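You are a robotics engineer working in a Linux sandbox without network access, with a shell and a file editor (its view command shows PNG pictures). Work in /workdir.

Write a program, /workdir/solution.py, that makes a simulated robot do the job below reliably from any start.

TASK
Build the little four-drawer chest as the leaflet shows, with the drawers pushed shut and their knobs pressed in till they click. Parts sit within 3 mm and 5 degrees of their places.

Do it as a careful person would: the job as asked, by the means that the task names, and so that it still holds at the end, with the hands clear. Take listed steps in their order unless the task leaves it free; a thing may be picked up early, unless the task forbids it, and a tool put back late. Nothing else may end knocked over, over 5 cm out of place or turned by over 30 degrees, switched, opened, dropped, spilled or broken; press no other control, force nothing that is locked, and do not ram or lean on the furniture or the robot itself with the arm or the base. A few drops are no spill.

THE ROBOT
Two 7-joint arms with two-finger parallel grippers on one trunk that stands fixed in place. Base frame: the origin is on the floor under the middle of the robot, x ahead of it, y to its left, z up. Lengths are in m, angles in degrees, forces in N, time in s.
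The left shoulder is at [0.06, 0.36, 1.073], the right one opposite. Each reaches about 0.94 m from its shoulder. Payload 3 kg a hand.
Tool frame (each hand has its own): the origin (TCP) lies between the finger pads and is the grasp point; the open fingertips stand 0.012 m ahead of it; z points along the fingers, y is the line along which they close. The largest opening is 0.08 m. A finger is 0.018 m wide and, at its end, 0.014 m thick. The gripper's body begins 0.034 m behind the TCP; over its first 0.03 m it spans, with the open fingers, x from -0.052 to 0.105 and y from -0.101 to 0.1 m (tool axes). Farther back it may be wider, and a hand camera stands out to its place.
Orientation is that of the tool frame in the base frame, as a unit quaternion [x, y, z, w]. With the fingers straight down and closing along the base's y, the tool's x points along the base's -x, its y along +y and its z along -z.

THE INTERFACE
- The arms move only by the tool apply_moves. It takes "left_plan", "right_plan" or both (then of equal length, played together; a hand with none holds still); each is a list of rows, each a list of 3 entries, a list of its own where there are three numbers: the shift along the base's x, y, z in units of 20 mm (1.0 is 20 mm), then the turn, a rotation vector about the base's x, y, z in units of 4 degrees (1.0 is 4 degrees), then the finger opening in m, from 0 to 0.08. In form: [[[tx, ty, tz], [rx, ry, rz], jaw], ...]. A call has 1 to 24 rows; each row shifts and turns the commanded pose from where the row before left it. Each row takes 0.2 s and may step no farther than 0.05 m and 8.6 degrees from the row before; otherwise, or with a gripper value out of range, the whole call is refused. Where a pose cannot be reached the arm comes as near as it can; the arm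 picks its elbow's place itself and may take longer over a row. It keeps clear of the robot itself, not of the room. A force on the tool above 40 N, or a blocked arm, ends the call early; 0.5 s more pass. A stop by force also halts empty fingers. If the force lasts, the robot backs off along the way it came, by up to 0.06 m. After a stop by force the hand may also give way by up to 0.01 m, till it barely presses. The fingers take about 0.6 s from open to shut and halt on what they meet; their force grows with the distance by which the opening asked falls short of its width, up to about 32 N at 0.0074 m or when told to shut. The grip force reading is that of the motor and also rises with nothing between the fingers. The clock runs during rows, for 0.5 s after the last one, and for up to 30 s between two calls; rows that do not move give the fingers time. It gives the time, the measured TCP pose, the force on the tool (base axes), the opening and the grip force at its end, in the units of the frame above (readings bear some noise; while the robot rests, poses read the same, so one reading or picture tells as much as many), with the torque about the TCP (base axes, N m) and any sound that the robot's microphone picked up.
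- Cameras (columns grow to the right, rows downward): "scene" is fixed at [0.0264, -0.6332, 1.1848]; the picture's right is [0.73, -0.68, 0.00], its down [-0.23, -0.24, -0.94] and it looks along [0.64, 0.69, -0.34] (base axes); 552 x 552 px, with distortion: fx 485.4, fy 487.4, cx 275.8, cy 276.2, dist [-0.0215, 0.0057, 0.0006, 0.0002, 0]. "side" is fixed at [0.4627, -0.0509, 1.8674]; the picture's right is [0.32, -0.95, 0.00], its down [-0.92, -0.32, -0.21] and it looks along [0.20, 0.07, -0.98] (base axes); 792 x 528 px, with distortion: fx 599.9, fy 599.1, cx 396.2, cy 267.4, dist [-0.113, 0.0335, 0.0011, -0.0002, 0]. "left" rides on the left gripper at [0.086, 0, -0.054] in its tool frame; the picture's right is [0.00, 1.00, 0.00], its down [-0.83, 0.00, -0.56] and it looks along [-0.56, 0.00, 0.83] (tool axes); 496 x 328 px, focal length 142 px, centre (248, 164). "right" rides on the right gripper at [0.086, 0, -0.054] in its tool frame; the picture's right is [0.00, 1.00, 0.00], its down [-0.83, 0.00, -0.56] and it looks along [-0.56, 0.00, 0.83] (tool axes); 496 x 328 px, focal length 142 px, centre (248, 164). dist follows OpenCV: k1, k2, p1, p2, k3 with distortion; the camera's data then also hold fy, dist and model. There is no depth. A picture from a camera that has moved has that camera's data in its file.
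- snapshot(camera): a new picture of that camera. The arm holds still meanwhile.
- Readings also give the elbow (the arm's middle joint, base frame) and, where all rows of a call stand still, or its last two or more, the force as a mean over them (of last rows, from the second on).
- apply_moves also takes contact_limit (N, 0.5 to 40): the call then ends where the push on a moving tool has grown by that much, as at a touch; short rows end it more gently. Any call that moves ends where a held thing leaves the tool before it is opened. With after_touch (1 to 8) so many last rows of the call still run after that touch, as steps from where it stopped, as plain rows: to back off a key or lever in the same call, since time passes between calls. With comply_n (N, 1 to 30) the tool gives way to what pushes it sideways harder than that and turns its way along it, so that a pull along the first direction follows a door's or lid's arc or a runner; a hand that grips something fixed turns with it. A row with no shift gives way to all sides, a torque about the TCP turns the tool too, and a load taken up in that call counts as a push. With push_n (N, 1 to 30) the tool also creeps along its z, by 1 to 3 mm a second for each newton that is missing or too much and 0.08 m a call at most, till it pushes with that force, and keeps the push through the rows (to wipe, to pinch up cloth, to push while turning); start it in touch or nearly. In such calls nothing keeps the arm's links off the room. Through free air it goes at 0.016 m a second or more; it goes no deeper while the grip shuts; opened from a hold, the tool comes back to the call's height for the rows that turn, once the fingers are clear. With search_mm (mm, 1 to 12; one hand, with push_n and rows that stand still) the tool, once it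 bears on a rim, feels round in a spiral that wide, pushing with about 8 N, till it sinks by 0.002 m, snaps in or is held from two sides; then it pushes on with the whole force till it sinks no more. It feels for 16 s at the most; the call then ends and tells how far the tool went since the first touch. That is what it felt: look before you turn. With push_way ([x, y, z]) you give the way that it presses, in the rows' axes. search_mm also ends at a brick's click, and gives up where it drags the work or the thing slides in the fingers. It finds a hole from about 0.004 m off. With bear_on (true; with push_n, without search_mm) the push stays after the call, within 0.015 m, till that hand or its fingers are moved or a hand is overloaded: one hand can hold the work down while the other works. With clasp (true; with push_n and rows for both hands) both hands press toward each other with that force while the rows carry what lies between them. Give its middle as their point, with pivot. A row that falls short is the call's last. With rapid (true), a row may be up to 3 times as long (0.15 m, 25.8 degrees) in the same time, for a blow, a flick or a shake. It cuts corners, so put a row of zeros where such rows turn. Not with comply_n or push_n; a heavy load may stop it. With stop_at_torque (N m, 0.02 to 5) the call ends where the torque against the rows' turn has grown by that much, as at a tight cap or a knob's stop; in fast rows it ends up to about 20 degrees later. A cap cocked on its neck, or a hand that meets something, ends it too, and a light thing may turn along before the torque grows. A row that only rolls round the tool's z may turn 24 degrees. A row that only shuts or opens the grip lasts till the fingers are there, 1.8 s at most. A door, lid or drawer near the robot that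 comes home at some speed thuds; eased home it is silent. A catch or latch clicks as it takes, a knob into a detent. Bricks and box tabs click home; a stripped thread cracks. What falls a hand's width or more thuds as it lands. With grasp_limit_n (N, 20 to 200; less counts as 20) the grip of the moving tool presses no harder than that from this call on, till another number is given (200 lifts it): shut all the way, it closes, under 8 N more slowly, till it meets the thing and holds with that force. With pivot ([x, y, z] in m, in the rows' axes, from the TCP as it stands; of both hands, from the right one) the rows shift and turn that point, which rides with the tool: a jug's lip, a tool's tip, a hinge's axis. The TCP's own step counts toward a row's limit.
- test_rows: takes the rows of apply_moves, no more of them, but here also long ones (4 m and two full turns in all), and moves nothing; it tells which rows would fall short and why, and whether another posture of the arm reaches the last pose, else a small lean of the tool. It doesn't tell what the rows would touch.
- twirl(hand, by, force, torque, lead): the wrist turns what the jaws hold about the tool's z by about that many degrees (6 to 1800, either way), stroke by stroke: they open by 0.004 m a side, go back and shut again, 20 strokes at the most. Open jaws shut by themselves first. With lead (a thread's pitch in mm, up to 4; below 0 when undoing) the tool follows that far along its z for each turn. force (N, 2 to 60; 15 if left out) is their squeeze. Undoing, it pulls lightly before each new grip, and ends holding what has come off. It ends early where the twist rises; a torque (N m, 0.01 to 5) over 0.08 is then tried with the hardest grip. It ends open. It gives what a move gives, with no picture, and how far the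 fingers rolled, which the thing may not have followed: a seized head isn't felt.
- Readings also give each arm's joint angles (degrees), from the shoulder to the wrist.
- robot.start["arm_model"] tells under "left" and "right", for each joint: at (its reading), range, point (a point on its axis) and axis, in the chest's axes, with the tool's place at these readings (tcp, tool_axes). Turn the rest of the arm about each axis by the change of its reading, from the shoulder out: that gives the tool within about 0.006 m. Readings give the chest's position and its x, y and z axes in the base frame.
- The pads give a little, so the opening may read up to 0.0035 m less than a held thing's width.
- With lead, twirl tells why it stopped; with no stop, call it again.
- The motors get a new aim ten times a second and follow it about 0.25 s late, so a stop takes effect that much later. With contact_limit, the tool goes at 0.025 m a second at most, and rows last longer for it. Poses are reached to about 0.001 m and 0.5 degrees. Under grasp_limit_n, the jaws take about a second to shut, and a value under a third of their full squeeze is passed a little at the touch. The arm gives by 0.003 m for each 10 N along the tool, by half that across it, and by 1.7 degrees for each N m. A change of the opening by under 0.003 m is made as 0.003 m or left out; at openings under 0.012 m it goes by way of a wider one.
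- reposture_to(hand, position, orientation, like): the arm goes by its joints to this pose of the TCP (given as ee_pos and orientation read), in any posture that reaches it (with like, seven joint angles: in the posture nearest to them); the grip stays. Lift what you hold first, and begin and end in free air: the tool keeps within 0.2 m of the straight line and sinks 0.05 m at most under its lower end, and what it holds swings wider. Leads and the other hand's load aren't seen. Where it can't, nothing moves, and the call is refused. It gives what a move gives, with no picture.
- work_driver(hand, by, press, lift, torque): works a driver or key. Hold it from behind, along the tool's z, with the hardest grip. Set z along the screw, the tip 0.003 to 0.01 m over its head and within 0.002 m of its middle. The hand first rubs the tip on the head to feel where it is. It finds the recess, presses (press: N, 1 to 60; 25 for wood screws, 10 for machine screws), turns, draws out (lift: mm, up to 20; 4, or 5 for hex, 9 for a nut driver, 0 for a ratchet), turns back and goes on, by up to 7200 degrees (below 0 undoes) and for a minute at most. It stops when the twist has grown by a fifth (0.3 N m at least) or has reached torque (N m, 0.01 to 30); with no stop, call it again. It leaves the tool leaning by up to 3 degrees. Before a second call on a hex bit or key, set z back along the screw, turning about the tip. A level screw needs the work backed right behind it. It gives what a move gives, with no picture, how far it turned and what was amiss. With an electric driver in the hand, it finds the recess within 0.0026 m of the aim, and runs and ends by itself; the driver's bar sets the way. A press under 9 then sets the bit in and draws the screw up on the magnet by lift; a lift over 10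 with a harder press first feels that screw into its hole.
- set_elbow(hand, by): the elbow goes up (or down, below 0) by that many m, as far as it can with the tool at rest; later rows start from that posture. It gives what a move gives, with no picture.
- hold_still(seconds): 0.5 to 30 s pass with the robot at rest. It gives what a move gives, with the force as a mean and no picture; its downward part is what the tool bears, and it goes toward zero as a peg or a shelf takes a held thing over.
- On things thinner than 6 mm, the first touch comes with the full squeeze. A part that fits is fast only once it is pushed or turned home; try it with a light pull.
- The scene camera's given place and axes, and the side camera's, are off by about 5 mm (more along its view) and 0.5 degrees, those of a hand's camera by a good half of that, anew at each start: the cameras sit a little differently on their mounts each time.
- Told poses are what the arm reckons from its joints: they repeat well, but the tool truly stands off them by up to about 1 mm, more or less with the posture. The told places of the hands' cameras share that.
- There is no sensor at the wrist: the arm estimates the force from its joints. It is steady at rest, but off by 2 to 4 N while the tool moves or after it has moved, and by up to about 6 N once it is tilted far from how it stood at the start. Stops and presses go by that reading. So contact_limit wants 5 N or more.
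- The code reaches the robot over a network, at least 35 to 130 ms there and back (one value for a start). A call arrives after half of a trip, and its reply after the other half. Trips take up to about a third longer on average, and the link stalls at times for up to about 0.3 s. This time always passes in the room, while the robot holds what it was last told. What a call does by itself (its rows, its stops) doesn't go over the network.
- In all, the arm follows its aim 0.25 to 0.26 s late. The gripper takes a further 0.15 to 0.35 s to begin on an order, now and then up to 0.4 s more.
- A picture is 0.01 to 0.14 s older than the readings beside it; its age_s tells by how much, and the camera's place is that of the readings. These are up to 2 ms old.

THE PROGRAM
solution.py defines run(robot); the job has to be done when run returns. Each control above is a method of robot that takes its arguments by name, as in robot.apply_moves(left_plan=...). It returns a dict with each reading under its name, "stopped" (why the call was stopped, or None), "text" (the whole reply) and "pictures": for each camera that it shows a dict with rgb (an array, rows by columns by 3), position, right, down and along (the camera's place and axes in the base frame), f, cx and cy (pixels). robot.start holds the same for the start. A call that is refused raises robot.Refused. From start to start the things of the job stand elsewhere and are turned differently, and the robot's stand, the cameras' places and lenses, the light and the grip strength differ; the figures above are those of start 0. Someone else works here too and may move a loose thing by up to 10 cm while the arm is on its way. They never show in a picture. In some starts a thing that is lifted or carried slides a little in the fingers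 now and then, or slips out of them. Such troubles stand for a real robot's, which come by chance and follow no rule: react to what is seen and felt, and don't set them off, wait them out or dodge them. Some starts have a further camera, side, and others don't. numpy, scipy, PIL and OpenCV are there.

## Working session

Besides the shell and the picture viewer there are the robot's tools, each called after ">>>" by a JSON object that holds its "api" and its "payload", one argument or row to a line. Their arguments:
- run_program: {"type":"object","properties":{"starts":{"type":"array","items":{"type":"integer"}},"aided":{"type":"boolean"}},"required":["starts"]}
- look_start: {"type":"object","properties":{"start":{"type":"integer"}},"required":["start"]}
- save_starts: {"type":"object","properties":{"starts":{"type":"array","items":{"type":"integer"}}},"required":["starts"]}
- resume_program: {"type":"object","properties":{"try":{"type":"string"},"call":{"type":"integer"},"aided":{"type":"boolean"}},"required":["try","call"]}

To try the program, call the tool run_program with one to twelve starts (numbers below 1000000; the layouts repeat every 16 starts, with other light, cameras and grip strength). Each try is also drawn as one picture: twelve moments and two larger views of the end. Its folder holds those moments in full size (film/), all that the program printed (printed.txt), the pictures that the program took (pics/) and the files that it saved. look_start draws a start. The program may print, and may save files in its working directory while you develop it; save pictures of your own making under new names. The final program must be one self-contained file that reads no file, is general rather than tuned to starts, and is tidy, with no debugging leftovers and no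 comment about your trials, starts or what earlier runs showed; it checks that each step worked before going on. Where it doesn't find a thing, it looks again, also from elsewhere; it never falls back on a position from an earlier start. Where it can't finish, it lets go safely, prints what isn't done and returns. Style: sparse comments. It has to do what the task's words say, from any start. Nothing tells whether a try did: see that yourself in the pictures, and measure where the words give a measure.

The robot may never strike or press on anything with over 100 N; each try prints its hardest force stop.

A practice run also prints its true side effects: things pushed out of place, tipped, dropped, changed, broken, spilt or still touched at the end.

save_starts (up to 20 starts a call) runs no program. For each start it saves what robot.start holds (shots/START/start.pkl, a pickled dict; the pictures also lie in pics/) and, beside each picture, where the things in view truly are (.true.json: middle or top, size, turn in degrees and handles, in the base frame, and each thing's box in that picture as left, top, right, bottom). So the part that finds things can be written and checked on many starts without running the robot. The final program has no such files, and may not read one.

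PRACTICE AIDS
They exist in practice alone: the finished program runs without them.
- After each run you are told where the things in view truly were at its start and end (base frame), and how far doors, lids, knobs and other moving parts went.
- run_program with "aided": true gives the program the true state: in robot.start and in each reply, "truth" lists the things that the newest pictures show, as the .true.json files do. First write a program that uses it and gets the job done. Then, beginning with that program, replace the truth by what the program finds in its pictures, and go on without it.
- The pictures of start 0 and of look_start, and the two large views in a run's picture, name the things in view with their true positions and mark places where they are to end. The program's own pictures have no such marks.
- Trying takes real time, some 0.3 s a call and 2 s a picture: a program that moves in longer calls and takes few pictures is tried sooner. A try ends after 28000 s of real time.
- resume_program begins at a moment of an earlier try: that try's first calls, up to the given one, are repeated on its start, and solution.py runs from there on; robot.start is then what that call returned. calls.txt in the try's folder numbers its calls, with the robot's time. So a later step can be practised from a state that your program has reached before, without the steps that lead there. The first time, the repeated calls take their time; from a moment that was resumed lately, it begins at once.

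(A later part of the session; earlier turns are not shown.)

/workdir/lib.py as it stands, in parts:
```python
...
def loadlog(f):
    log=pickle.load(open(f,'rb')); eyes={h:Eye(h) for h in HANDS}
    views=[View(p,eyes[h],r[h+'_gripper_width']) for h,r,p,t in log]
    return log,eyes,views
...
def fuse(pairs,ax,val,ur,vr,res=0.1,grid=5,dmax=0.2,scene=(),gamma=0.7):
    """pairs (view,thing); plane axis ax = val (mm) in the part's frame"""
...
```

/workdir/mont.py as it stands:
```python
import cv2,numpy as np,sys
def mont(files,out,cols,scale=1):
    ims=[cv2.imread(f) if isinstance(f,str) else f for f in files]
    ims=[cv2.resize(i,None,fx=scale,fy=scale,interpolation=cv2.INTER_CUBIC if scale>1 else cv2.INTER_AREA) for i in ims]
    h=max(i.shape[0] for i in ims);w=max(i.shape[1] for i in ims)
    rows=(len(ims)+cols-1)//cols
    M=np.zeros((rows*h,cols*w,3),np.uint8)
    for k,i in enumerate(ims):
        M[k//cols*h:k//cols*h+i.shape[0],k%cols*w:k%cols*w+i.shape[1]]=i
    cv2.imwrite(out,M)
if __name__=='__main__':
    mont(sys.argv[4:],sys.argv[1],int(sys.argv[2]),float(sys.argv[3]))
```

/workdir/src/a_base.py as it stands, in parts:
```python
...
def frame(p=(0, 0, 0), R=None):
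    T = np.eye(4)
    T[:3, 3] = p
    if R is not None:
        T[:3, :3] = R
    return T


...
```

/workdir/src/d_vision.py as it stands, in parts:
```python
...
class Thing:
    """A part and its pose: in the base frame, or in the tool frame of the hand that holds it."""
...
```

```bash
cd /workdir; cat e2.py build.py devlib.py lib.py mv.py tab.py
```

```text
def run(robot):
    L,R=make_arms(robot)
    th=truth_things(robot.start['truth']); D={t.name:t for t in th}
    pl=D['chest plinth']
    def truth(*names):
        r=robot.snapshot(camera='side'); print('   truth',[(t['name'][:6],t['centre'],t['yaw'],t['tilt']) for t in r['truth'] if t['name'][:6] in names])
    A=L
    R.go(tool_at((0.5,-0.35,1.0),0))
    m=D['middle panel'].pose[:3,3]*[1,1,0]; views=[]
    for d,h,t in [((0,-0.03,0.92),0,20),((0,-0.05,0.91),60,0),((0.02,-0.05,0.91),0,-10),((0,-0.08,0.91),-70,0)]:
        A.go(tool_at(m+d,h,t)); A.rest(); views.append(A.look())
    fit(views,{A.eye:sigmas(3,3,3,.3,.3,.3)},fixed=th,reaches=(6,4,3))
    fr={t:sigmas(1,1,1,0,0,1) for t in th}; fr[A.eye]=sigmas(1,1,1,.3,.3,.3); fit(views,fr)
    print('eye',between(MOUNT,A.eye.pose)*1000)
    # drag plinth
    c=pl.pose[:3,3]; T=tool_at(move(pl.pose,[0,-0.06,0.04]),0,0)
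    A.go(at_height(T,0.92),T,jaw=0.04); A.shift([0,0,-0.012],4,contact_limit=6); A.rest(2,push_n=10)
    A.shift([0.69-c[0],0,0],20,push_n=10); A.shift([0,0,0.05],3)
    pl.pose=[t for t in truth_things(robot.snapshot(camera='side')['truth']) if t.name=='chest plinth'][0].pose
    A.go(at_height(A.pose,0.92))
    for name,x,y in (('right side panel',PITCH,3),('middle panel',0,-3.5),('left side panel',-PITCH,3)):
        p=D[name]; G=mm(0,0,104-14)@turn('z',90)@DOWN
        A.go(at_height(p.pose@G,0.92),raised(p.pose@G,0.04),jaw=0.035); A.rest()
        v=A.look(); fit([v],{p:sigmas(2,2,0.3,0,0,1)},th); print(name,show(p.pose),p.match)
        A.go(raised(p.pose@G,0.01),p.pose@G,pace=0.02); A.settle(p.pose@G)
        A.grip(0); A.rest(); say(A,'gripped')
        p.pose=inv(A.pose)@p.pose; p.hand=A.hand; print(' in hand',show(inv(G)),show(p.pose))
        A.shift([0,0,0.035],6); say(A,'lifted'); A.go(raised(A.pose,0.09)); A.rest()
        v=A.look(); sd=fit([v],{p:sigmas(2,.3,2,1,2,.5)},th); print(' seen',show(p.pose),p.match,p.count,sd*1000)
        goal=lambda up: pl.pose@mm(x,y,22+up)@inv(p.pose)
        A.go(at_height(goal(0),A.pose[2,3]),goal(6)); A.rest()
        for k in range(2):
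            v=A.look(); sd=fit([v],{p:sigmas(1,.3,1,.5,1,.3),pl:sigmas(3,3,0.5,0,0,2)},th)
            print(' seen',show(p.pose),round(p.match,2),show(pl.pose),round(pl.match,2))
            A.settle(goal(2.5),0.3*MM,6)
        rel=lambda: show(inv(pl.pose@mm(x,y,22))@A.pose@p.pose)
        print(' rel',rel())
        r=A.shift([0,0,-0.016],8,contact_limit=6); say(A,'down',r); print(' rel',rel())
        if (inv(pl.pose@mm(x,y,22))@A.pose@p.pose)[2,3]>-0.003:
            r=A.rest(2,push_n=10,search_mm=3); say(A,'search',r); print(' rel',rel())
        r=A.rest(4,push_n=20); say(A,'push',r); print(' rel',rel())
        v=A.look()
        A.grip(0.035); p.pose=A.pose@p.pose; p.hand=None
        A.shift([0,0,0.04],4); truth('chest ',name[:6]); A.go(at_height(A.pose,0.95))
    pickle.dump((th,L.eye.pose),open('state.pkl','wb'))
import glob,sys
if len(sys.argv)>1:
    s=''.join(open(f).read() for f in sorted(glob.glob('/workdir/src/[a-z]_*.py')))+open('/workdir/devlib.py').read()+'\n'+open(sys.argv[1]).read()
else:
    s=''.join(open(f).read() for f in sorted(glob.glob('/workdir/src/[a-z]_*.py')))
compile(s,'solution.py','exec')
open('/workdir/solution.py','w').write(s)

import pickle
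np.set_printoptions(suppress=True,linewidth=200)
def show(T):
    return '%s r%s'%(np.round(T[:3,3]*1000,1),np.round(Rotation.from_matrix(T[:3,:3]).as_euler('xyz',degrees=True),1))
def truth_things(truth):
    out=[]
    for t in truth:
        x,y,z=t['centre']; T=flat(x,y,t['foot_top_z'][0],t['yaw']); n=t['name']
        m={'chest plinth':(PLINTH,mm(0,0,0)),'left side panel':(LEFT_SIDE,mm(-3,0,0)),'right side panel':(RIGHT_SIDE,mm(3,0,0)),'middle panel':(MIDDLE,mm(0,0,0)),'back panel':(BACK,mm(0,0,0)),'dowel':(DOWEL,mm(0,0,0)),'chest top':(TOP,mm(0,0,0)),'small drawer':(DRAWER,mm(0,0,0)),'drawer knob':(KNOB,mm(0,0,10))}
        if n in m: out.append(Thing(n,m[n][0],T@m[n][1]))
    return out
def tr(arm,name):
    return [(t['centre'],t['yaw'],t['tilt']) for t in arm.state['truth'] if t['name']==name]
def say(arm,tag,r=None):
    extra='' if r is None else ' | '.join(l for l in r['text'].split('\n') if not l.startswith(('left_','right_','chest','time_s','left joints','right joints')))
    print(tag,show(arm.pose),'F',arm.force,'M',arm.reading('torque'),'w',arm.width,extra)
import glob,pickle,json
exec(''.join(open(f).read() for f in sorted(glob.glob('/workdir/src/[a-y]_*.py'))))
from mont import mont
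def overlay(v,things,scale=3,crop=None,scene=(),dots=True):
    im=np.clip(255*(v.rgb[:,:,::-1]/255.)**0.75,0,255).astype(np.uint8)
    im=cv2.resize(im,None,fx=scale,fy=scale,interpolation=cv2.INTER_CUBIC)
    allp=[]
    for t in things:
        if t.pose is None: continue
        P,px,n,l=v.edges(t,list(things)+list(scene),crowd=0)
        allp.append(px)
        if dots:
            for p in px: cv2.circle(im,tuple(np.round(((p+0.5)*scale-0.5)*16).astype(int)),12,(255,255,0),-1,cv2.LINE_AA,4)
    if crop=='auto':
        a=np.vstack(allp); crop=(max(0,a[:,0].min()-8),a[:,0].max()+8,max(0,a[:,1].min()-8),a[:,1].max()+8) if len(a) else None
    if crop: im=im[int(crop[2]*scale):int(crop[3]*scale),int(crop[0]*scale):int(crop[1]*scale)]
    return np.ascontiguousarray(im[::-1,::-1])
def truth_things(truth):
    out=[]
    for t in truth:
        x,y,z=t['centre']; T=flat(x,y,t['foot_top_z'][0],t['yaw']); n=t['name']
        m={'chest plinth':(PLINTH,mm(0,0,0)),'left side panel':(LEFT_SIDE,mm(-3,0,0)),'right side panel':(RIGHT_SIDE,mm(3,0,0)),'middle panel':(MIDDLE,mm(0,0,0)),'back panel':(BACK,mm(0,0,0)),'dowel':(DOWEL,mm(0,0,0)),'chest top':(TOP,mm(0,0,0)),'small drawer':(DRAWER,mm(0,0,0)),'drawer knob':(KNOB,mm(0,0,10))}
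        if n in m: out.append(Thing(n,m[n][0],T@m[n][1]))
    return out
def show(T): 
    return '%s r%s'%(np.round(T[:3,3]*1000,2),np.round(Rotation.from_matrix(T[:3,:3]).as_euler('xyz',degrees=True),2))
def loadlog(f):
    log=pickle.load(open(f,'rb')); eyes={h:Eye(h) for h in HANDS}
    views=[View(p,eyes[h],r[h+'_gripper_width']) for h,r,p,t in log]
    return log,eyes,views
np.set_printoptions(suppress=True,linewidth=160)
def loadfit(run):
    log,eyes,views=loadlog(run+'/log.pkl')
    th=truth_things(max([l[3] for l in log],key=len))
    E,Ps=pickle.load(open(run+'/fit.pkl','rb'))
    for h in eyes: eyes[h].pose=E[h]
    for t,P in zip(th,Ps): t.pose=P
    return views,th
def fuse(pairs,ax,val,ur,vr,res=0.1,grid=5,dmax=0.2,scene=(),gamma=0.7):
    """pairs (view,thing); plane axis ax = val (mm) in the part's frame"""
    us=np.arange(ur[0],ur[1],res);vs=np.arange(vr[1],vr[0],-res)
    a,b=[i for i in range(3) if i!=ax]
    P=np.zeros((len(vs),len(us),3));P[...,a]=us[None];P[...,b]=vs[:,None];P[...,ax]=val
    S=np.zeros((len(vs),len(us),3));W=np.zeros((len(vs),len(us),1))+1e-9
    for v,t in pairs:
        T=v.placed(t); X=move(T,P*MM); d=X.mean((0,1))-v.camera[:3,3]; D=np.linalg.norm(d)
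        if D>dmax: continue
        c=abs(T[:3,ax]@d/D)
        Xs=X[::5,::5]; m=v.sees(Xs.reshape(-1,3),scene).reshape(Xs.shape[:2])
        m=cv2.resize(m.astype(np.float32),X.shape[1::-1])[...,None]*(c/D**2)**3
        im=v.sample(v.project(X)); S+=im*m; W+=m
    im=np.clip(255*(np.clip(S/W,0,255)/255)**gamma,0,255).astype(np.uint8)[...,::-1].copy()
    for g in np.arange(np.ceil(ur[0]/grid),ur[1]/grid)*grid:
        x=int(round((g-ur[0])/res)); cv2.putText(im,str(int(g)),(x-8,12),0,0.35,(0,255,255))
        for h in np.arange(np.ceil(vr[0]/grid),vr[1]/grid)*grid: cv2.circle(im,(x,int(round((vr[1]-h)/res))),1,(255,255,0),-1)
    for h in np.arange(np.ceil(vr[0]/grid),vr[1]/grid)*grid: cv2.putText(im,str(int(h)),(0,int(round((vr[1]-h)/res))+4),0,0.35,(0,255,255))
    return im
import cv2,sys,numpy as np
from mont import mont
out,cols,scale=sys.argv[1],int(sys.argv[2]),float(sys.argv[3])
ims=[]
for f in sys.argv[4:]:
    i=cv2.imread(f)
    if i.shape[0]==328: i=i[::-1,::-1][30:]
    i=(255*(i/255.)**0.7).astype(np.uint8)
    ims.append(np.ascontiguousarray(i))
mont(ims,out,cols,scale)
import json,glob,pickle,sys
for s in map(int,sys.argv[1:]):
    d=pickle.load(open(f'shots/{s}/start.pkl','rb'))
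    print('== start',s,list(d['pictures']),d['left_ee_pos'],d['right_ee_pos'],d['chest position'], 'sh',d['arm_model']['left']['point'][0])
    seen={}
    for f in glob.glob(f'shots/{s}/pics/*.true.json'):
        for t in json.load(open(f))['things']:
            seen[(t['name'],tuple(t['centre']))]=t
    for k,t in sorted(seen.items()):
        print('  ',t['name'],t['centre'],t['size'],t['yaw'],t['tilt'],t['foot_top_z'],{k:v for k,v in t.items() if k not in('name','centre','size','yaw','tilt','foot_top_z','box')} or '')
```

View /workdir/start0/pics/000_side.png

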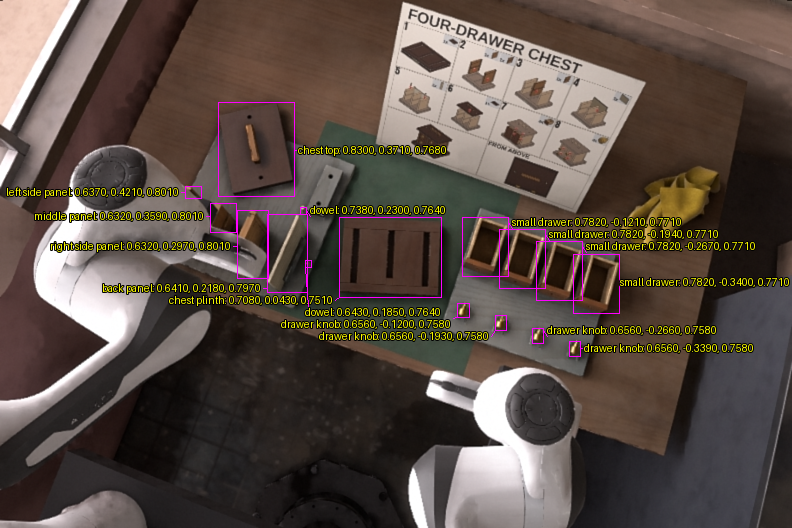

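```bash
cd /workdir; ls runs; ls runs/009_start7; python3 tab.py 0 2 | cut -c1-150; cat runs/009_start7/printed.txt | cut -c1-220 | head -60
```

```text
002_start10
004_start6
005_start7
006_start14
006_start4
007_start14
007_start4
008_start12
009_start7
calls.txt
film
film.png
pics
printed.txt
solution.py
state.pkl
== start 0 ['scene', 'right', 'left', 'side'] [0.5611, 0.2633, 1.072] [0.4963, -0.1898, 0.9842] [-0.0002, -0.0, 1.0731] sh [0.06, 0.36, 0.0]
   back panel [0.641, 0.218, 0.797] [0.131, 0.006, 0.096] -2.0 0 [0.749, 0.844] 
   chest plinth [0.708, 0.043, 0.751] [0.184, 0.144, 0.022] 106.0 0 [0.74, 0.762] 
   chest top [0.83, 0.371, 0.768] [0.172, 0.12, 0.038] 32.0 0 [0.749, 0.787] 
   dowel [0.643, 0.185, 0.764] [0.008, 0.008, 0.03] 33.0 0 [0.749, 0.779] 
   dowel [0.738, 0.23, 0.764] [0.008, 0.008, 0.03] -51.0 0 [0.749, 0.779] 
   drawer knob [0.656, -0.339, 0.758] [0.018, 0.018, 0.026] -90.0 90 [0.748, 0.768] 
   drawer knob [0.656, -0.266, 0.758] [0.018, 0.018, 0.026] -90.0 90 [0.748, 0.768] 
   drawer knob [0.656, -0.193, 0.758] [0.018, 0.018, 0.026] -90.0 90 [0.748, 0.768] 
   drawer knob [0.656, -0.12, 0.758] [0.018, 0.018, 0.026] -90.0 90 [0.748, 0.768] 
   left side panel [0.637, 0.421, 0.801] [0.018, 0.106, 0.104] -92.0 0 [0.749, 0.853] 
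   middle panel [0.632, 0.359, 0.801] [0.024, 0.093, 0.104] -92.0 0 [0.749, 0.853] 
   right side panel [0.632, 0.297, 0.801] [0.018, 0.106, 0.104] -92.0 0 [0.749, 0.853] 
   small drawer [0.782, -0.34, 0.771] [0.054, 0.044, 0.093] -90.0 90 [0.749, 0.793] 
   small drawer [0.782, -0.267, 0.771] [0.054, 0.044, 0.093] -90.0 90 [0.749, 0.793] 
   small drawer [0.782, -0.194, 0.771] [0.054, 0.044, 0.093] -90.0 90 [0.749, 0.793] 
   small drawer [0.782, -0.121, 0.771] [0.054, 0.044, 0.093] -90.0 90 [0.749, 0.793] 
== start 2 ['scene', 'right', 'left', 'side'] [0.5024, 0.2471, 1.0848] [0.5405, -0.2888, 1.0224] [0.0001, 0.0001, 1.0729] sh [0.06, 0.36, 0.0]
   back panel [0.65, 0.21, 0.797] [0.131, 0.006, 0.096] 0.0 0 [0.749, 0.844] 
   chest plinth [0.829, 0.03, 0.751] [0.184, 0.144, 0.022] 175.0 0 [0.74, 0.762] 
   chest top [0.815, 0.331, 0.768] [0.172, 0.12, 0.038] 74.0 0 [0.749, 0.787] 
   dowel [0.656, 0.157, 0.755] [0.008, 0.008, 0.03] 144.0 0 [0.74, 0.77] 
   dowel [0.676, 0.13, 0.755] [0.008, 0.008, 0.03] 128.0 0 [0.74, 0.77] 
   drawer knob [0.656, -0.339, 0.758] [0.018, 0.018, 0.026] -90.0 90 [0.748, 0.768] 
   drawer knob [0.656, -0.266, 0.758] [0.018, 0.018, 0.026] -90.0 90 [0.748, 0.768] 
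   drawer knob [0.656, -0.193, 0.758] [0.018, 0.018, 0.026] -90.0 90 [0.748, 0.768] 
   drawer knob [0.656, -0.12, 0.758] [0.018, 0.018, 0.026] -90.0 90 [0.748, 0.768] 
   left side panel [0.638, 0.412, 0.801] [0.018, 0.106, 0.104] -90.0 0 [0.749, 0.853] 
   middle panel [0.635, 0.35, 0.801] [0.024, 0.093, 0.104] -90.0 0 [0.749, 0.853] 
   right side panel [0.638, 0.288, 0.801] [0.018, 0.106, 0.104] -90.0 0 [0.749, 0.853] 
   small drawer [0.782, -0.34, 0.771] [0.054, 0.044, 0.093] -90.0 90 [0.749, 0.793] 
   small drawer [0.782, -0.267, 0.771] [0.054, 0.044, 0.093] -90.0 90 [0.749, 0.793] 
   small drawer [0.782, -0.194, 0.771] [0.054, 0.044, 0.093] -90.0 90 [0.749, 0.793] 
   small drawer [0.782, -0.121, 0.771] [0.054, 0.044, 0.093] -90.0 90 [0.749, 0.793] 
eye [-0.15613487 -1.23745581  1.71591545 -4.6437529  -2.31898737 -1.62120199]
right side panel [680.6 295.3 749.8] r[ -0.    0.  -89.8] 0.9427480916030534
gripped [680.5 295.5 840.5] r[-179.7   -0.2  180. ] F [-2.2  0.6 -0.7] M [-0.13 -0.27  0.01] w 0.012 
 in hand [ 0.  0. 90.] r[180.   0. -90.] [-0.5  0.4 90.7] r[-179.8   -0.3  -90.2]
lifted [680.5 295.5 874.8] r[-179.7   -0.2  180. ] F [ 0.   1.2 -1.8] M [-0.22 -0.04 -0.01] w 0.012 
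 seen [ 0.6  0.3 90.1] r[-179.9   -0.2  -89.9] 0.8716814159292036 226 [[0.31154012 0.19565255 0.25861072 1.84322284 4.85007481 1.90753347]]
 seen [ 0.4  0.2 90.2] r[-179.7   -0.2  -89.9] 0.87 [693.1  44.8 740.6] r[  0.    0.  -88.1] 0.84
 seen [ 0.  -0.  90.2] r[-179.6   -0.1  -89.9] 0.94 [693.1  44.6 740.7] r[  0.    0.  -88.1] 0.86
 rel [0.1 0.2 2.6] r[ 0.1  0.2 -0.1]
down [699.4 -22.7 845.5] r[ 179.9   -0.2 -178.1] F [-1.5  2.  -0.1] M [-0.04 -0.17 -0.02] w 0.012 stopped in row 8 (left hand): the force on the tool changed by as much as was asked; the commanded pose now lies on the ro
 rel [-0.   0.6 -7.4] r[ 0.2  0.2 -0.1]
push [699.4 -22.9 845.4] r[-179.8   -0.1 -178.1] F [-7.3  4.7 18.7] M [ 0.14 -0.01  0.11] w 0.012 
 rel [ 0.7  0.8 -7.5] r[ 0.3 -0.2 -0.1]
   truth [('chest ', [0.693, 0.045, 0.751], -88.0, 0), ('right ', [0.699, -0.019, 0.806], -88.0, 0), ('chest ', [0.872, 0.327, 0.768], 174.0, 0)]
middle panel [677.  360.3 749.4] r[ -0.   -0.  -89.8] 0.807843137254902
gripped [676.7 360.5 840.1] r[-179.8   -0.1 -179.8] F [-1.7 -0.6  2. ] M [ 0.25 -0.11 -0.04] w 0.012 
 in hand [ 0.  0. 90.] r[180.   0. -90.] [-0.5  0.2 90.7] r[-179.9   -0.2  -90. ]
lifted [676.1 360.4 874.8] r[-179.8   -0.1 -179.8] F [-2.1  0.3 -0.4] M [ 0.08 -0.16 -0.11] w 0.012 
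 seen [-0.6  0.2 92.4] r[179.    0.1 -90.1] 0.8238095238095238 210 [[0.32161921 0.19960942 0.46628987 1.97347044 4.46944542 2.59697182]]
 seen [-0.7  0.1 92.2] r[178.5  -0.1 -90.1] 0.33 [693.2  45.2 740.5] r[  0.   0. -88.] 0.94
 seen [-0.7  0.3 92.1] r[178.5  -0.2 -89.9] 0.27 [694.1  44.9 740.3] r[ -0.   0. -88.] 0.82
 rel [ 2.5  6.2 20.7] r[ 0.7 -0.6  0. ]
down [692.7  43.1 875. ] r[-179.3    2.2 -177.8] F [-0.2  0.8  3.2] M [-0.05  0.2  -0.03] w 0.0 stops so far: 6, the hardest at 56 N | stopped in row 2 (left hand): the force on the tool changed by as much as was asked; 
 rel [ 2.6  6.2 20.7] r[ 0.7 -0.6  0. ]
search [696.6  43.8 870.4] r[-179.4    1.6 -177.4] F [-4.7 -0.7  9.5] M [0.   0.3  0.01] w 0.0 the left tool went since the first touch: [0.0039, 0.0008, -0.0048] | stops so far: 6, the hardest at 56 N
 rel [ 1.9  9.2 16.1] r[ 0.1 -0.4  0.5]
push [696.7  42.  870.3] r[-179.4    1.6 -177.4] F [-7.9 -0.4 19.4] M [0.15 0.35 0.06] w 0.0 stops so far: 6, the hardest at 56 N
 rel [ 3.7  9.3 16. ] r[ 0.1 -0.4  0.5]
   truth [('chest ', [0.694, 0.045, 0.751], -88.0, 0), ('middle', [0.69, 0.049, 0.806], -88.0, 5), ('chest ', [0.872, 0.327, 0.768], 174.0, 0)]
left side panel [681.4 425.2 749. ] r[ -0.    0.  -89.7] 0.8220640569395018
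gripped [681.5 425.1 839.3] r[ 179.8   -0.1 -179.8] F [-0.1  0.8  0.3] M [-0.11  0.18 -0.05] w 0.012 
 in hand [ 0.  0. 90.] r[180.   0. -90.] [-0.  -0.2 90.3] r[-179.9    0.2  -90.1]
lifted [681.  425.4 873.7] r[ 179.8   -0.1 -179.8] F [-1.7  0.3 -1.4] M [-0.1  -0.14  0.03] w 0.012 
 seen [-0.1 -0.1 89.2] r[-179.4   -0.   -89.8] 0.7174887892376681 223 [[0.67879632 0.21866108 0.23164968 2.09983637 4.87669757 2.3871933 ]]
 seen [ 0.9 -0.1 89. ] r[-179.6   -0.   -89.8] 0.86 [694.1  44.7 740.3] r[  0.    0.  -87.8] 0.76
 seen [ 0.6 -0.2 89. ] r[-179.6    0.   -89.8] 0.82 [694.3  44.7 740.3] r[  0.   0. -88.] 0.73
 rel [-0.4  0.1  2.3] r[-0.   0.2 -0.1]
down [696.6 112.1 852.3] r[ 179.9   -0.5 -177.9] F [-1.  -0.4 -2. ] M [-0.11 -0.08 -0.13] w 0.012 stops so far: 6, the hardest at 56 N | stopped in row 4 (left hand): the force on the tool changed by as much as was asked
 rel [-0.   0.3  1. ] r[-0.   0.1 -0.2]
search [695.9 112.2 844.4] r[ 179.6   -0.3 -177.8] F [-1.9  0.   0.4] M [ 0.16 -0.05  0.09] w 0.012 the left tool went since the first touch: [0.0, 0.0002, -0.0073] | stops so far: 6, the hardest at 56 N | stopped in row
 rel [-0.5 -0.2 -6.9] r[ 0.1  0.3 -0.1]
push [696.1 111.7 844.4] r[ 179.5   -0.1 -177.8] F [-7.4  1.7 19.1] M [0.24 0.19 0.09] w 0.012 stops so far: 6, the hardest at 56 N
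 rel [-0.2  0.3 -6.9] r[ 0.3  0.4 -0.1]
   truth [('chest ', [0.694, 0.046, 0.751], -88.0, 0), ('left s', [0.695, 0.11, 0.806], -88.0, 0), ('chest ', [0.872, 0.327, 0.768], 174.0, 0)]
Traceback (most recent call last):
  File "solution.py", line 581, in run
    pickle.dump((th,L.eye.pose),open('state.pkl','wb'))
    ~~~~~~~~~~~^^^^^^^^^^^^^^^^^^^^^^^^^^^^^^^^^^^^^^^^
_pickle.PicklingError: Can't pickle <class '<run_path>.Thing'>: import of module '<run_path>' failed
```

```bash
cd /workdir; sed -n 40,80p runs/009_start7/calls.txt | cut -c1-260; grep -n "stopped in row" runs/009_start7/printed.txt | cut -c1-600
```

```text
40 53.9 s apply_moves
41 54.9 s apply_moves
42 55.8 s apply_moves
43 56.8 s apply_moves
44 56.8 s snapshot
45 57.8 s apply_moves
46 58.8 s apply_moves
47 59.7 s apply_moves
48 60.7 s apply_moves
49 61.6 s apply_moves
50 62.6 s apply_moves
51 64.9 s apply_moves
52 66.2 s apply_moves
53 66.3 s snapshot
54 68.2 s apply_moves
55 69.6 s apply_moves
56 69.7 s snapshot
57 71.0 s apply_moves
58 74.8 s apply_moves
59 75.7 s apply_moves
60 75.8 s snapshot
61 77.3 s apply_moves
62 78.3 s apply_moves
63 79.2 s apply_moves
64 80.3 s apply_moves
65 81.3 s apply_moves
66 83.0 s apply_moves
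67 84.6 s apply_moves
68 85.5 s apply_moves
69 85.6 s snapshot
70 88.7 s apply_moves
71 89.6 s apply_moves
72 89.7 s snapshot
73 91.3 s apply_moves
74 92.1 s apply_moves
75 92.9 s apply_moves
76 93.7 s apply_moves
77 94.5 s apply_moves
78 95.3 s apply_moves
79 95.4 s snapshot
80 96.2 s apply_moves
10:down [699.4 -22.7 845.5] r[ 179.9   -0.2 -178.1] F [-1.5  2.  -0.1] M [-0.04 -0.17 -0.02] w 0.012 stopped in row 8 (left hand): the force on the tool changed by as much as was asked; the commanded pose now lies on the row's line, as far along as the tool got
23:down [692.7  43.1 875. ] r[-179.3    2.2 -177.8] F [-0.2  0.8  3.2] M [-0.05  0.2  -0.03] w 0.0 stops so far: 6, the hardest at 56 N | stopped in row 2 (left hand): the force on the tool changed by as much as was asked; the commanded pose now lies on the row's line, as far along as the tool got
38:down [696.6 112.1 852.3] r[ 179.9   -0.5 -177.9] F [-1.  -0.4 -2. ] M [-0.11 -0.08 -0.13] w 0.012 stops so far: 6, the hardest at 56 N | stopped in row 4 (left hand): the force on the tool changed by as much as was asked; the commanded pose now lies on the row's line, as far along as the tool got
40:search [695.9 112.2 844.4] r[ 179.6   -0.3 -177.8] F [-1.9  0.   0.4] M [ 0.16 -0.05  0.09] w 0.012 the left tool went since the first touch: [0.0, 0.0002, -0.0073] | stops so far: 6, the hardest at 56 N | stopped in row 2 (left hand): it sank and bears again, or is held from two sides; the commanded pose is now the measured one
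```

```bash
cd /workdir; ls runs/005_start7/pics | grep png | tr '\n' ' '; ls v | tr '\n' ' '; cat t4.py; tail -45 runs/005_start7/solution.py
```

```text
000_left.png 000_right.png 000_scene.png 000_side.png 035_left.png 038_left.png 040_left.png 042_left.png 045_left.png 050_right.png 052_right.png 055_right.png a.png b.png c.png from lib import *
st=pickle.load(open('shots/0/start.pkl','rb'))
ch={h:Chain(st['arm_model'][h],frame(st['chest position'])) for h in HANDS}
DOWN=np.diag([-1.,1,-1,1])
def tool(p,az,tilt,flip=False): return frame(p)@turn('z',az)@turn('y',-tilt)@turn('z',180*flip)@DOWN
if __name__=='__main__':
  log=pickle.load(open('runs/007_start4/log.pkl','rb'))
  for h,r,p,t in log[::7]:
    q=np.radians([r[h+'_joint angles']]); R,pp,_,_=ch[h].forward(q); print(np.round((pp[0]-r[h+'_ee_pos'])*1000,1),end=' ')
  print()
  rng=np.random.default_rng(0)
  def scan(h,T):
    c=ch[h]; q=rng.uniform(*c.limits.T,(300,7)); q[:,1]=np.abs(q[:,1]); q[:,[0,2]]*=0.6
    q,ok=c.solve(T,q,60); q=q[ok]
    if not len(q): print(' none'); return
    m=c.margin(q); _,_,pts,_=c.forward(q)
    for lo,hi in((1.25,2),(1.15,1.25),(1.0,1.15)):
        k=np.where((pts[:,3,2]>lo)&(pts[:,3,2]<=hi)&(q[:,1]>0))[0]
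        if len(k): i=k[m[k].argmax()]; print('   m%.0f'%m[i],np.round(np.degrees(q[i])),'elbow',np.round(pts[i,3],2),'wrist',np.round(pts[i,5],2))
  for p,az in [((0.656,-0.3,0.766),0),((0.656,-0.07,0.766),0),((0.60,0.04,0.785),0),((0.60,0.04,0.785),30),((0.295,-0.633,0.766),-45),((0.45,-0.478,0.766),-45)]:
    print(p,az); scan('right',tool(p,az,47,True))
import numpy as np, time, os, pickle
from scipy.spatial.transform import Rotation as Rot

def Rz(a): return Rot.from_euler('z',a,degrees=True).as_matrix()
def Ry(a): return Rot.from_euler('y',a,degrees=True).as_matrix()
def Rx(a): return Rot.from_euler('x',a,degrees=True).as_matrix()
DOWN=np.diag([-1.,1,-1])

def run(robot):
    st={'r':robot.start}; log=[]
    def pose(h):
        r=st['r']; return np.array(r[h+'_ee_pos']),Rot.from_quat(r[h+'_orientation']).as_matrix()
    def go(h,p,R,jaw=0.08,extra=0,quiet=False):
        p0,R0=pose(h)
        d=np.array(p)-p0; rv=Rot.from_matrix(R@R0.T).as_rotvec(degrees=True)
        n=int(max(1,np.ceil(np.linalg.norm(d)/0.04),np.ceil(np.linalg.norm(rv)/8)))
        rows=[[list(d/n/0.02),list(rv/n/4),jaw]]*n+[[[0,0,0],[0,0,0],jaw]]*extra
        r=robot.apply_moves(**{h+'_plan':rows})
        st['r']=r
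        p1,R1=pose(h)
        if not quiet: print(h,np.round(p,3),'err',np.round((p1-p)*1000,1),np.round(Rot.from_matrix(R1@R.T).as_rotvec(degrees=True),2),r['stopped'],r[h+'_wrist_force'],r[h+'_joint angles'])
        return r
    def snap(h):
        r=robot.snapshot(camera=h); log.append((h,{k:v for k,v in st['r'].items() if k!='pictures'},r['pictures'][h],r.get('truth')))
        return r
    def rel(h,d,rv=(0,0,0),n=1):
        p0,R0=pose(h)
        st['r']=robot.apply_moves(**{h+'_plan':[[list(np.array(d)/20/n),list(np.array(rv)/4/n),0.08]]*n})
        p1,R1=pose(h); print('rel',d,rv,n,np.round((p1-p0)*1000,1),np.round(Rot.from_matrix(R1@R0.T).as_rotvec(degrees=True),2),st['r'][h+'_wrist_force'],st['r']['time_s'])
    go('left',[0.64,0.33,0.95],DOWN)
    for d in [(0,0,0),(0,0,0),(0.3,0,0),(0.3,0,0),(0.3,0,0),(0,0.5,0),(0,0.5,0),(0,-0.5,0),(0,-0.5,0),(0,0,-1),(0,0,-1),(2,0,0),(-2,0,0),(0,0,0)]: rel('left',d)
    for rv in [(0.3,0,0),(0,0.3,0),(0,0,0.3),(0,0,-0.3)]: rel('left',(0,0,0),rv)
    for i in range(5): go('left',[0.66,0.30,0.93],DOWN)
    for i in range(3): go('left',[0.64,0.36,0.95],DOWN,extra=4)
    print(robot.test_rows(left_plan=[[[15,0,0],[0,0,0],0.08]]))
    print(robot.test_rows(left_plan=[[[1,0,0],[0,0,0],0.08]]))
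    for j in (0.08,0.06,0.04,0.02,0.0):
        go('left',[0.64,0.36,0.95],DOWN,jaw=j,extra=5); snap('left')
    go('left',[0.55,0.12,0.95],DOWN)
    go('right',[0.55,-0.12,1.0],DOWN)
    go('right',[0.56,-0.10,1.0],Rz(90)@Ry(-50)@DOWN); snap('right')
    go('left',[0.55,0.12,0.95],Rz(90)@DOWN); snap('right')
    go('left',[0.55,0.16,0.95],Rz(-60)@DOWN); snap('right')
    pickle.dump(log,open('log.pkl','wb'))
```

```bash
cd /workdir; python3 mv.py v/a.png 2 2 runs/005_start7/pics/05[025]_right.png; python3 -c "
from PIL import Image
print(Image.open('v/a.png').size)"
```

```text
(1984, 1192)
```

View /workdir/v/a.png

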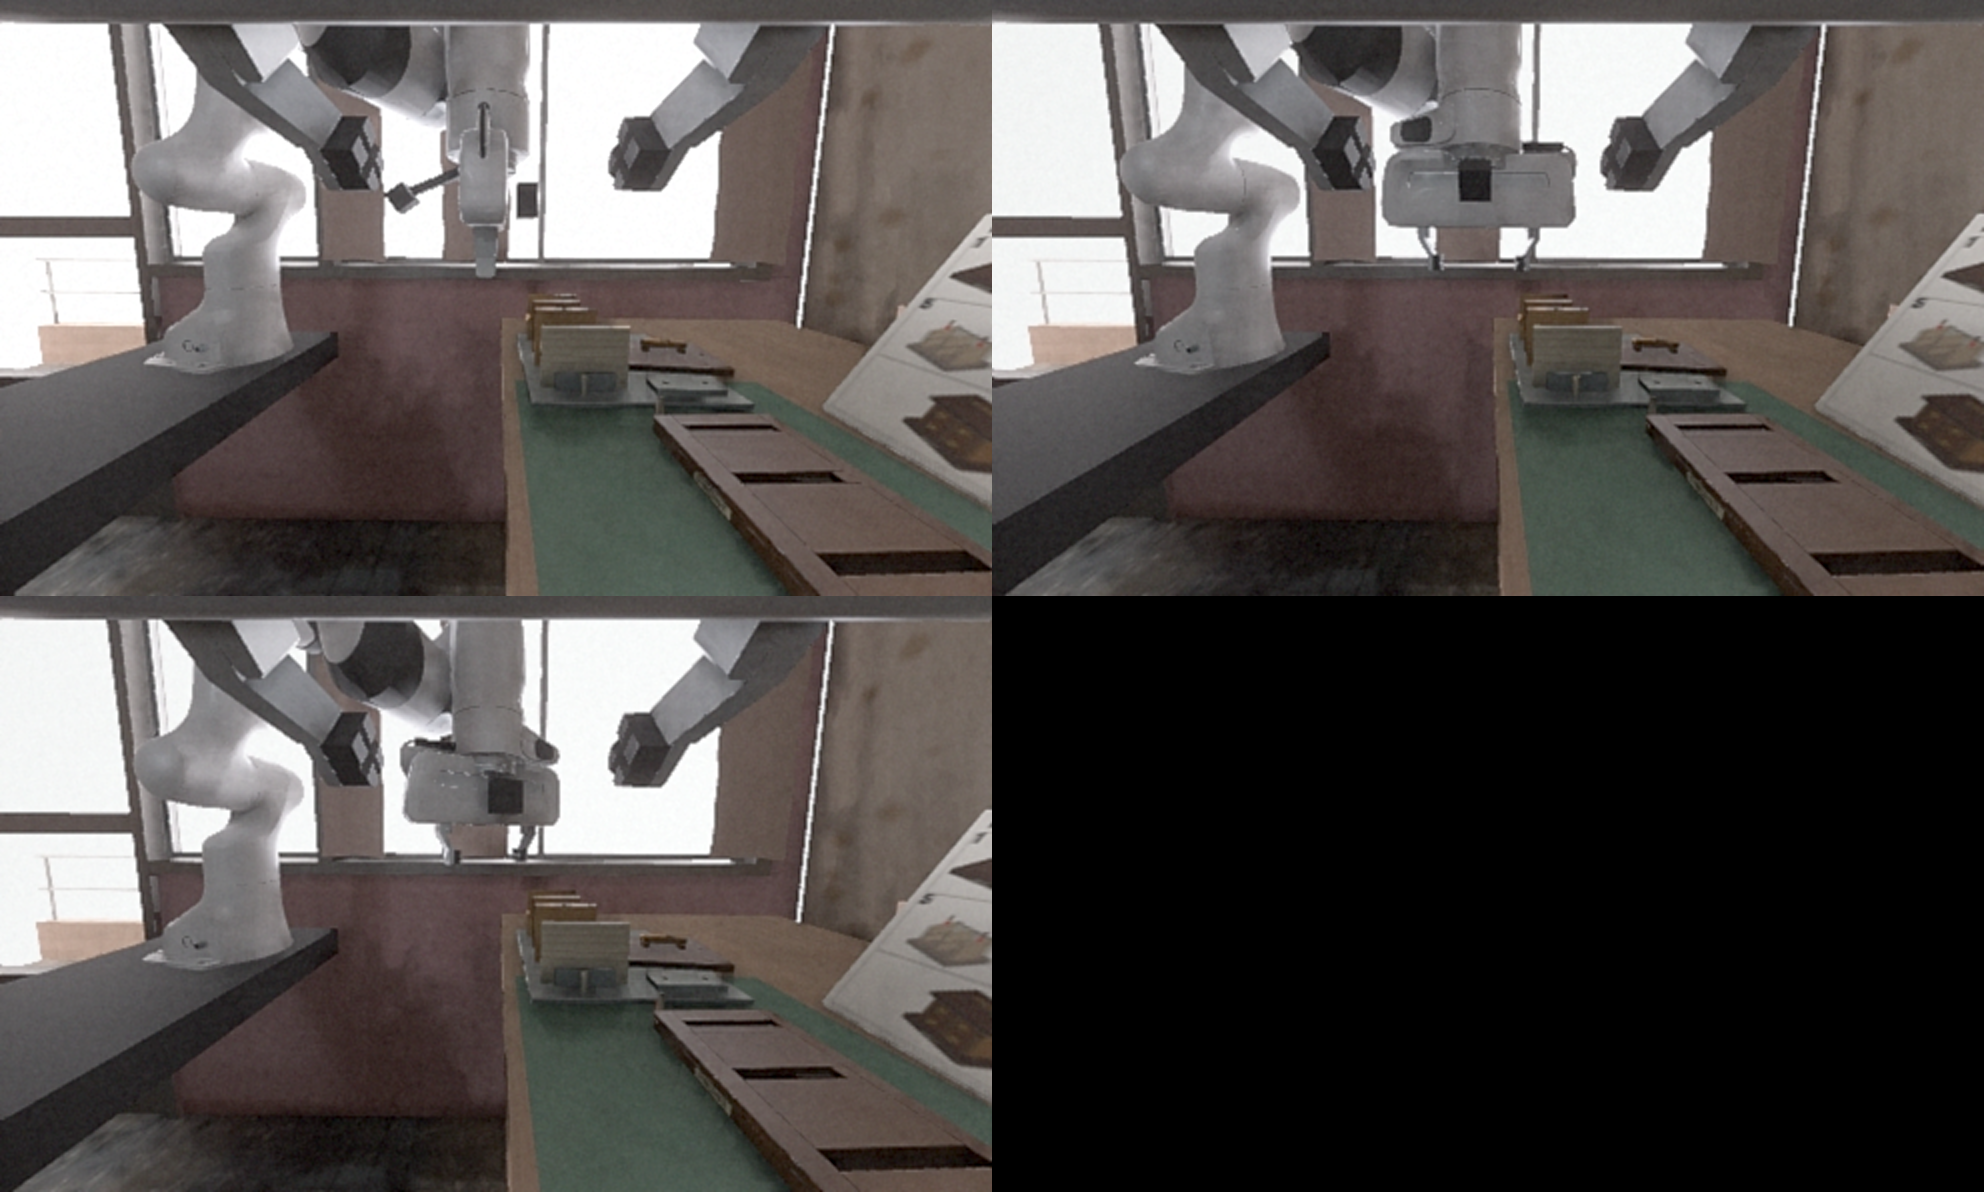

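```bash
cd /workdir; cat > t5.py <<'E'
from lib import *
log,eyes,views=loadlog('runs/005_start7/log.pkl')
ims=[]
for k,ax,ur in((5,1,(-110,130)),(6,0,(-120,120))):
    h,r,p,t=log[k]; v=views[k]
    T=frame(r['left_ee_pos'],Rotation.from_quat(r['left_orientation']).as_matrix())
    th=Thing('h',None,T)
    v.sees=lambda P,s: np.ones(len(P),bool)
    ims.append(fuse([(v,th)],ax,0,ur,(-200,30),res=0.25,grid=10,dmax=1)[:, :])
cv2.imwrite('v/a.png',np.hstack(ims))
E
python3 t5.py
```

```text
(no output)
```

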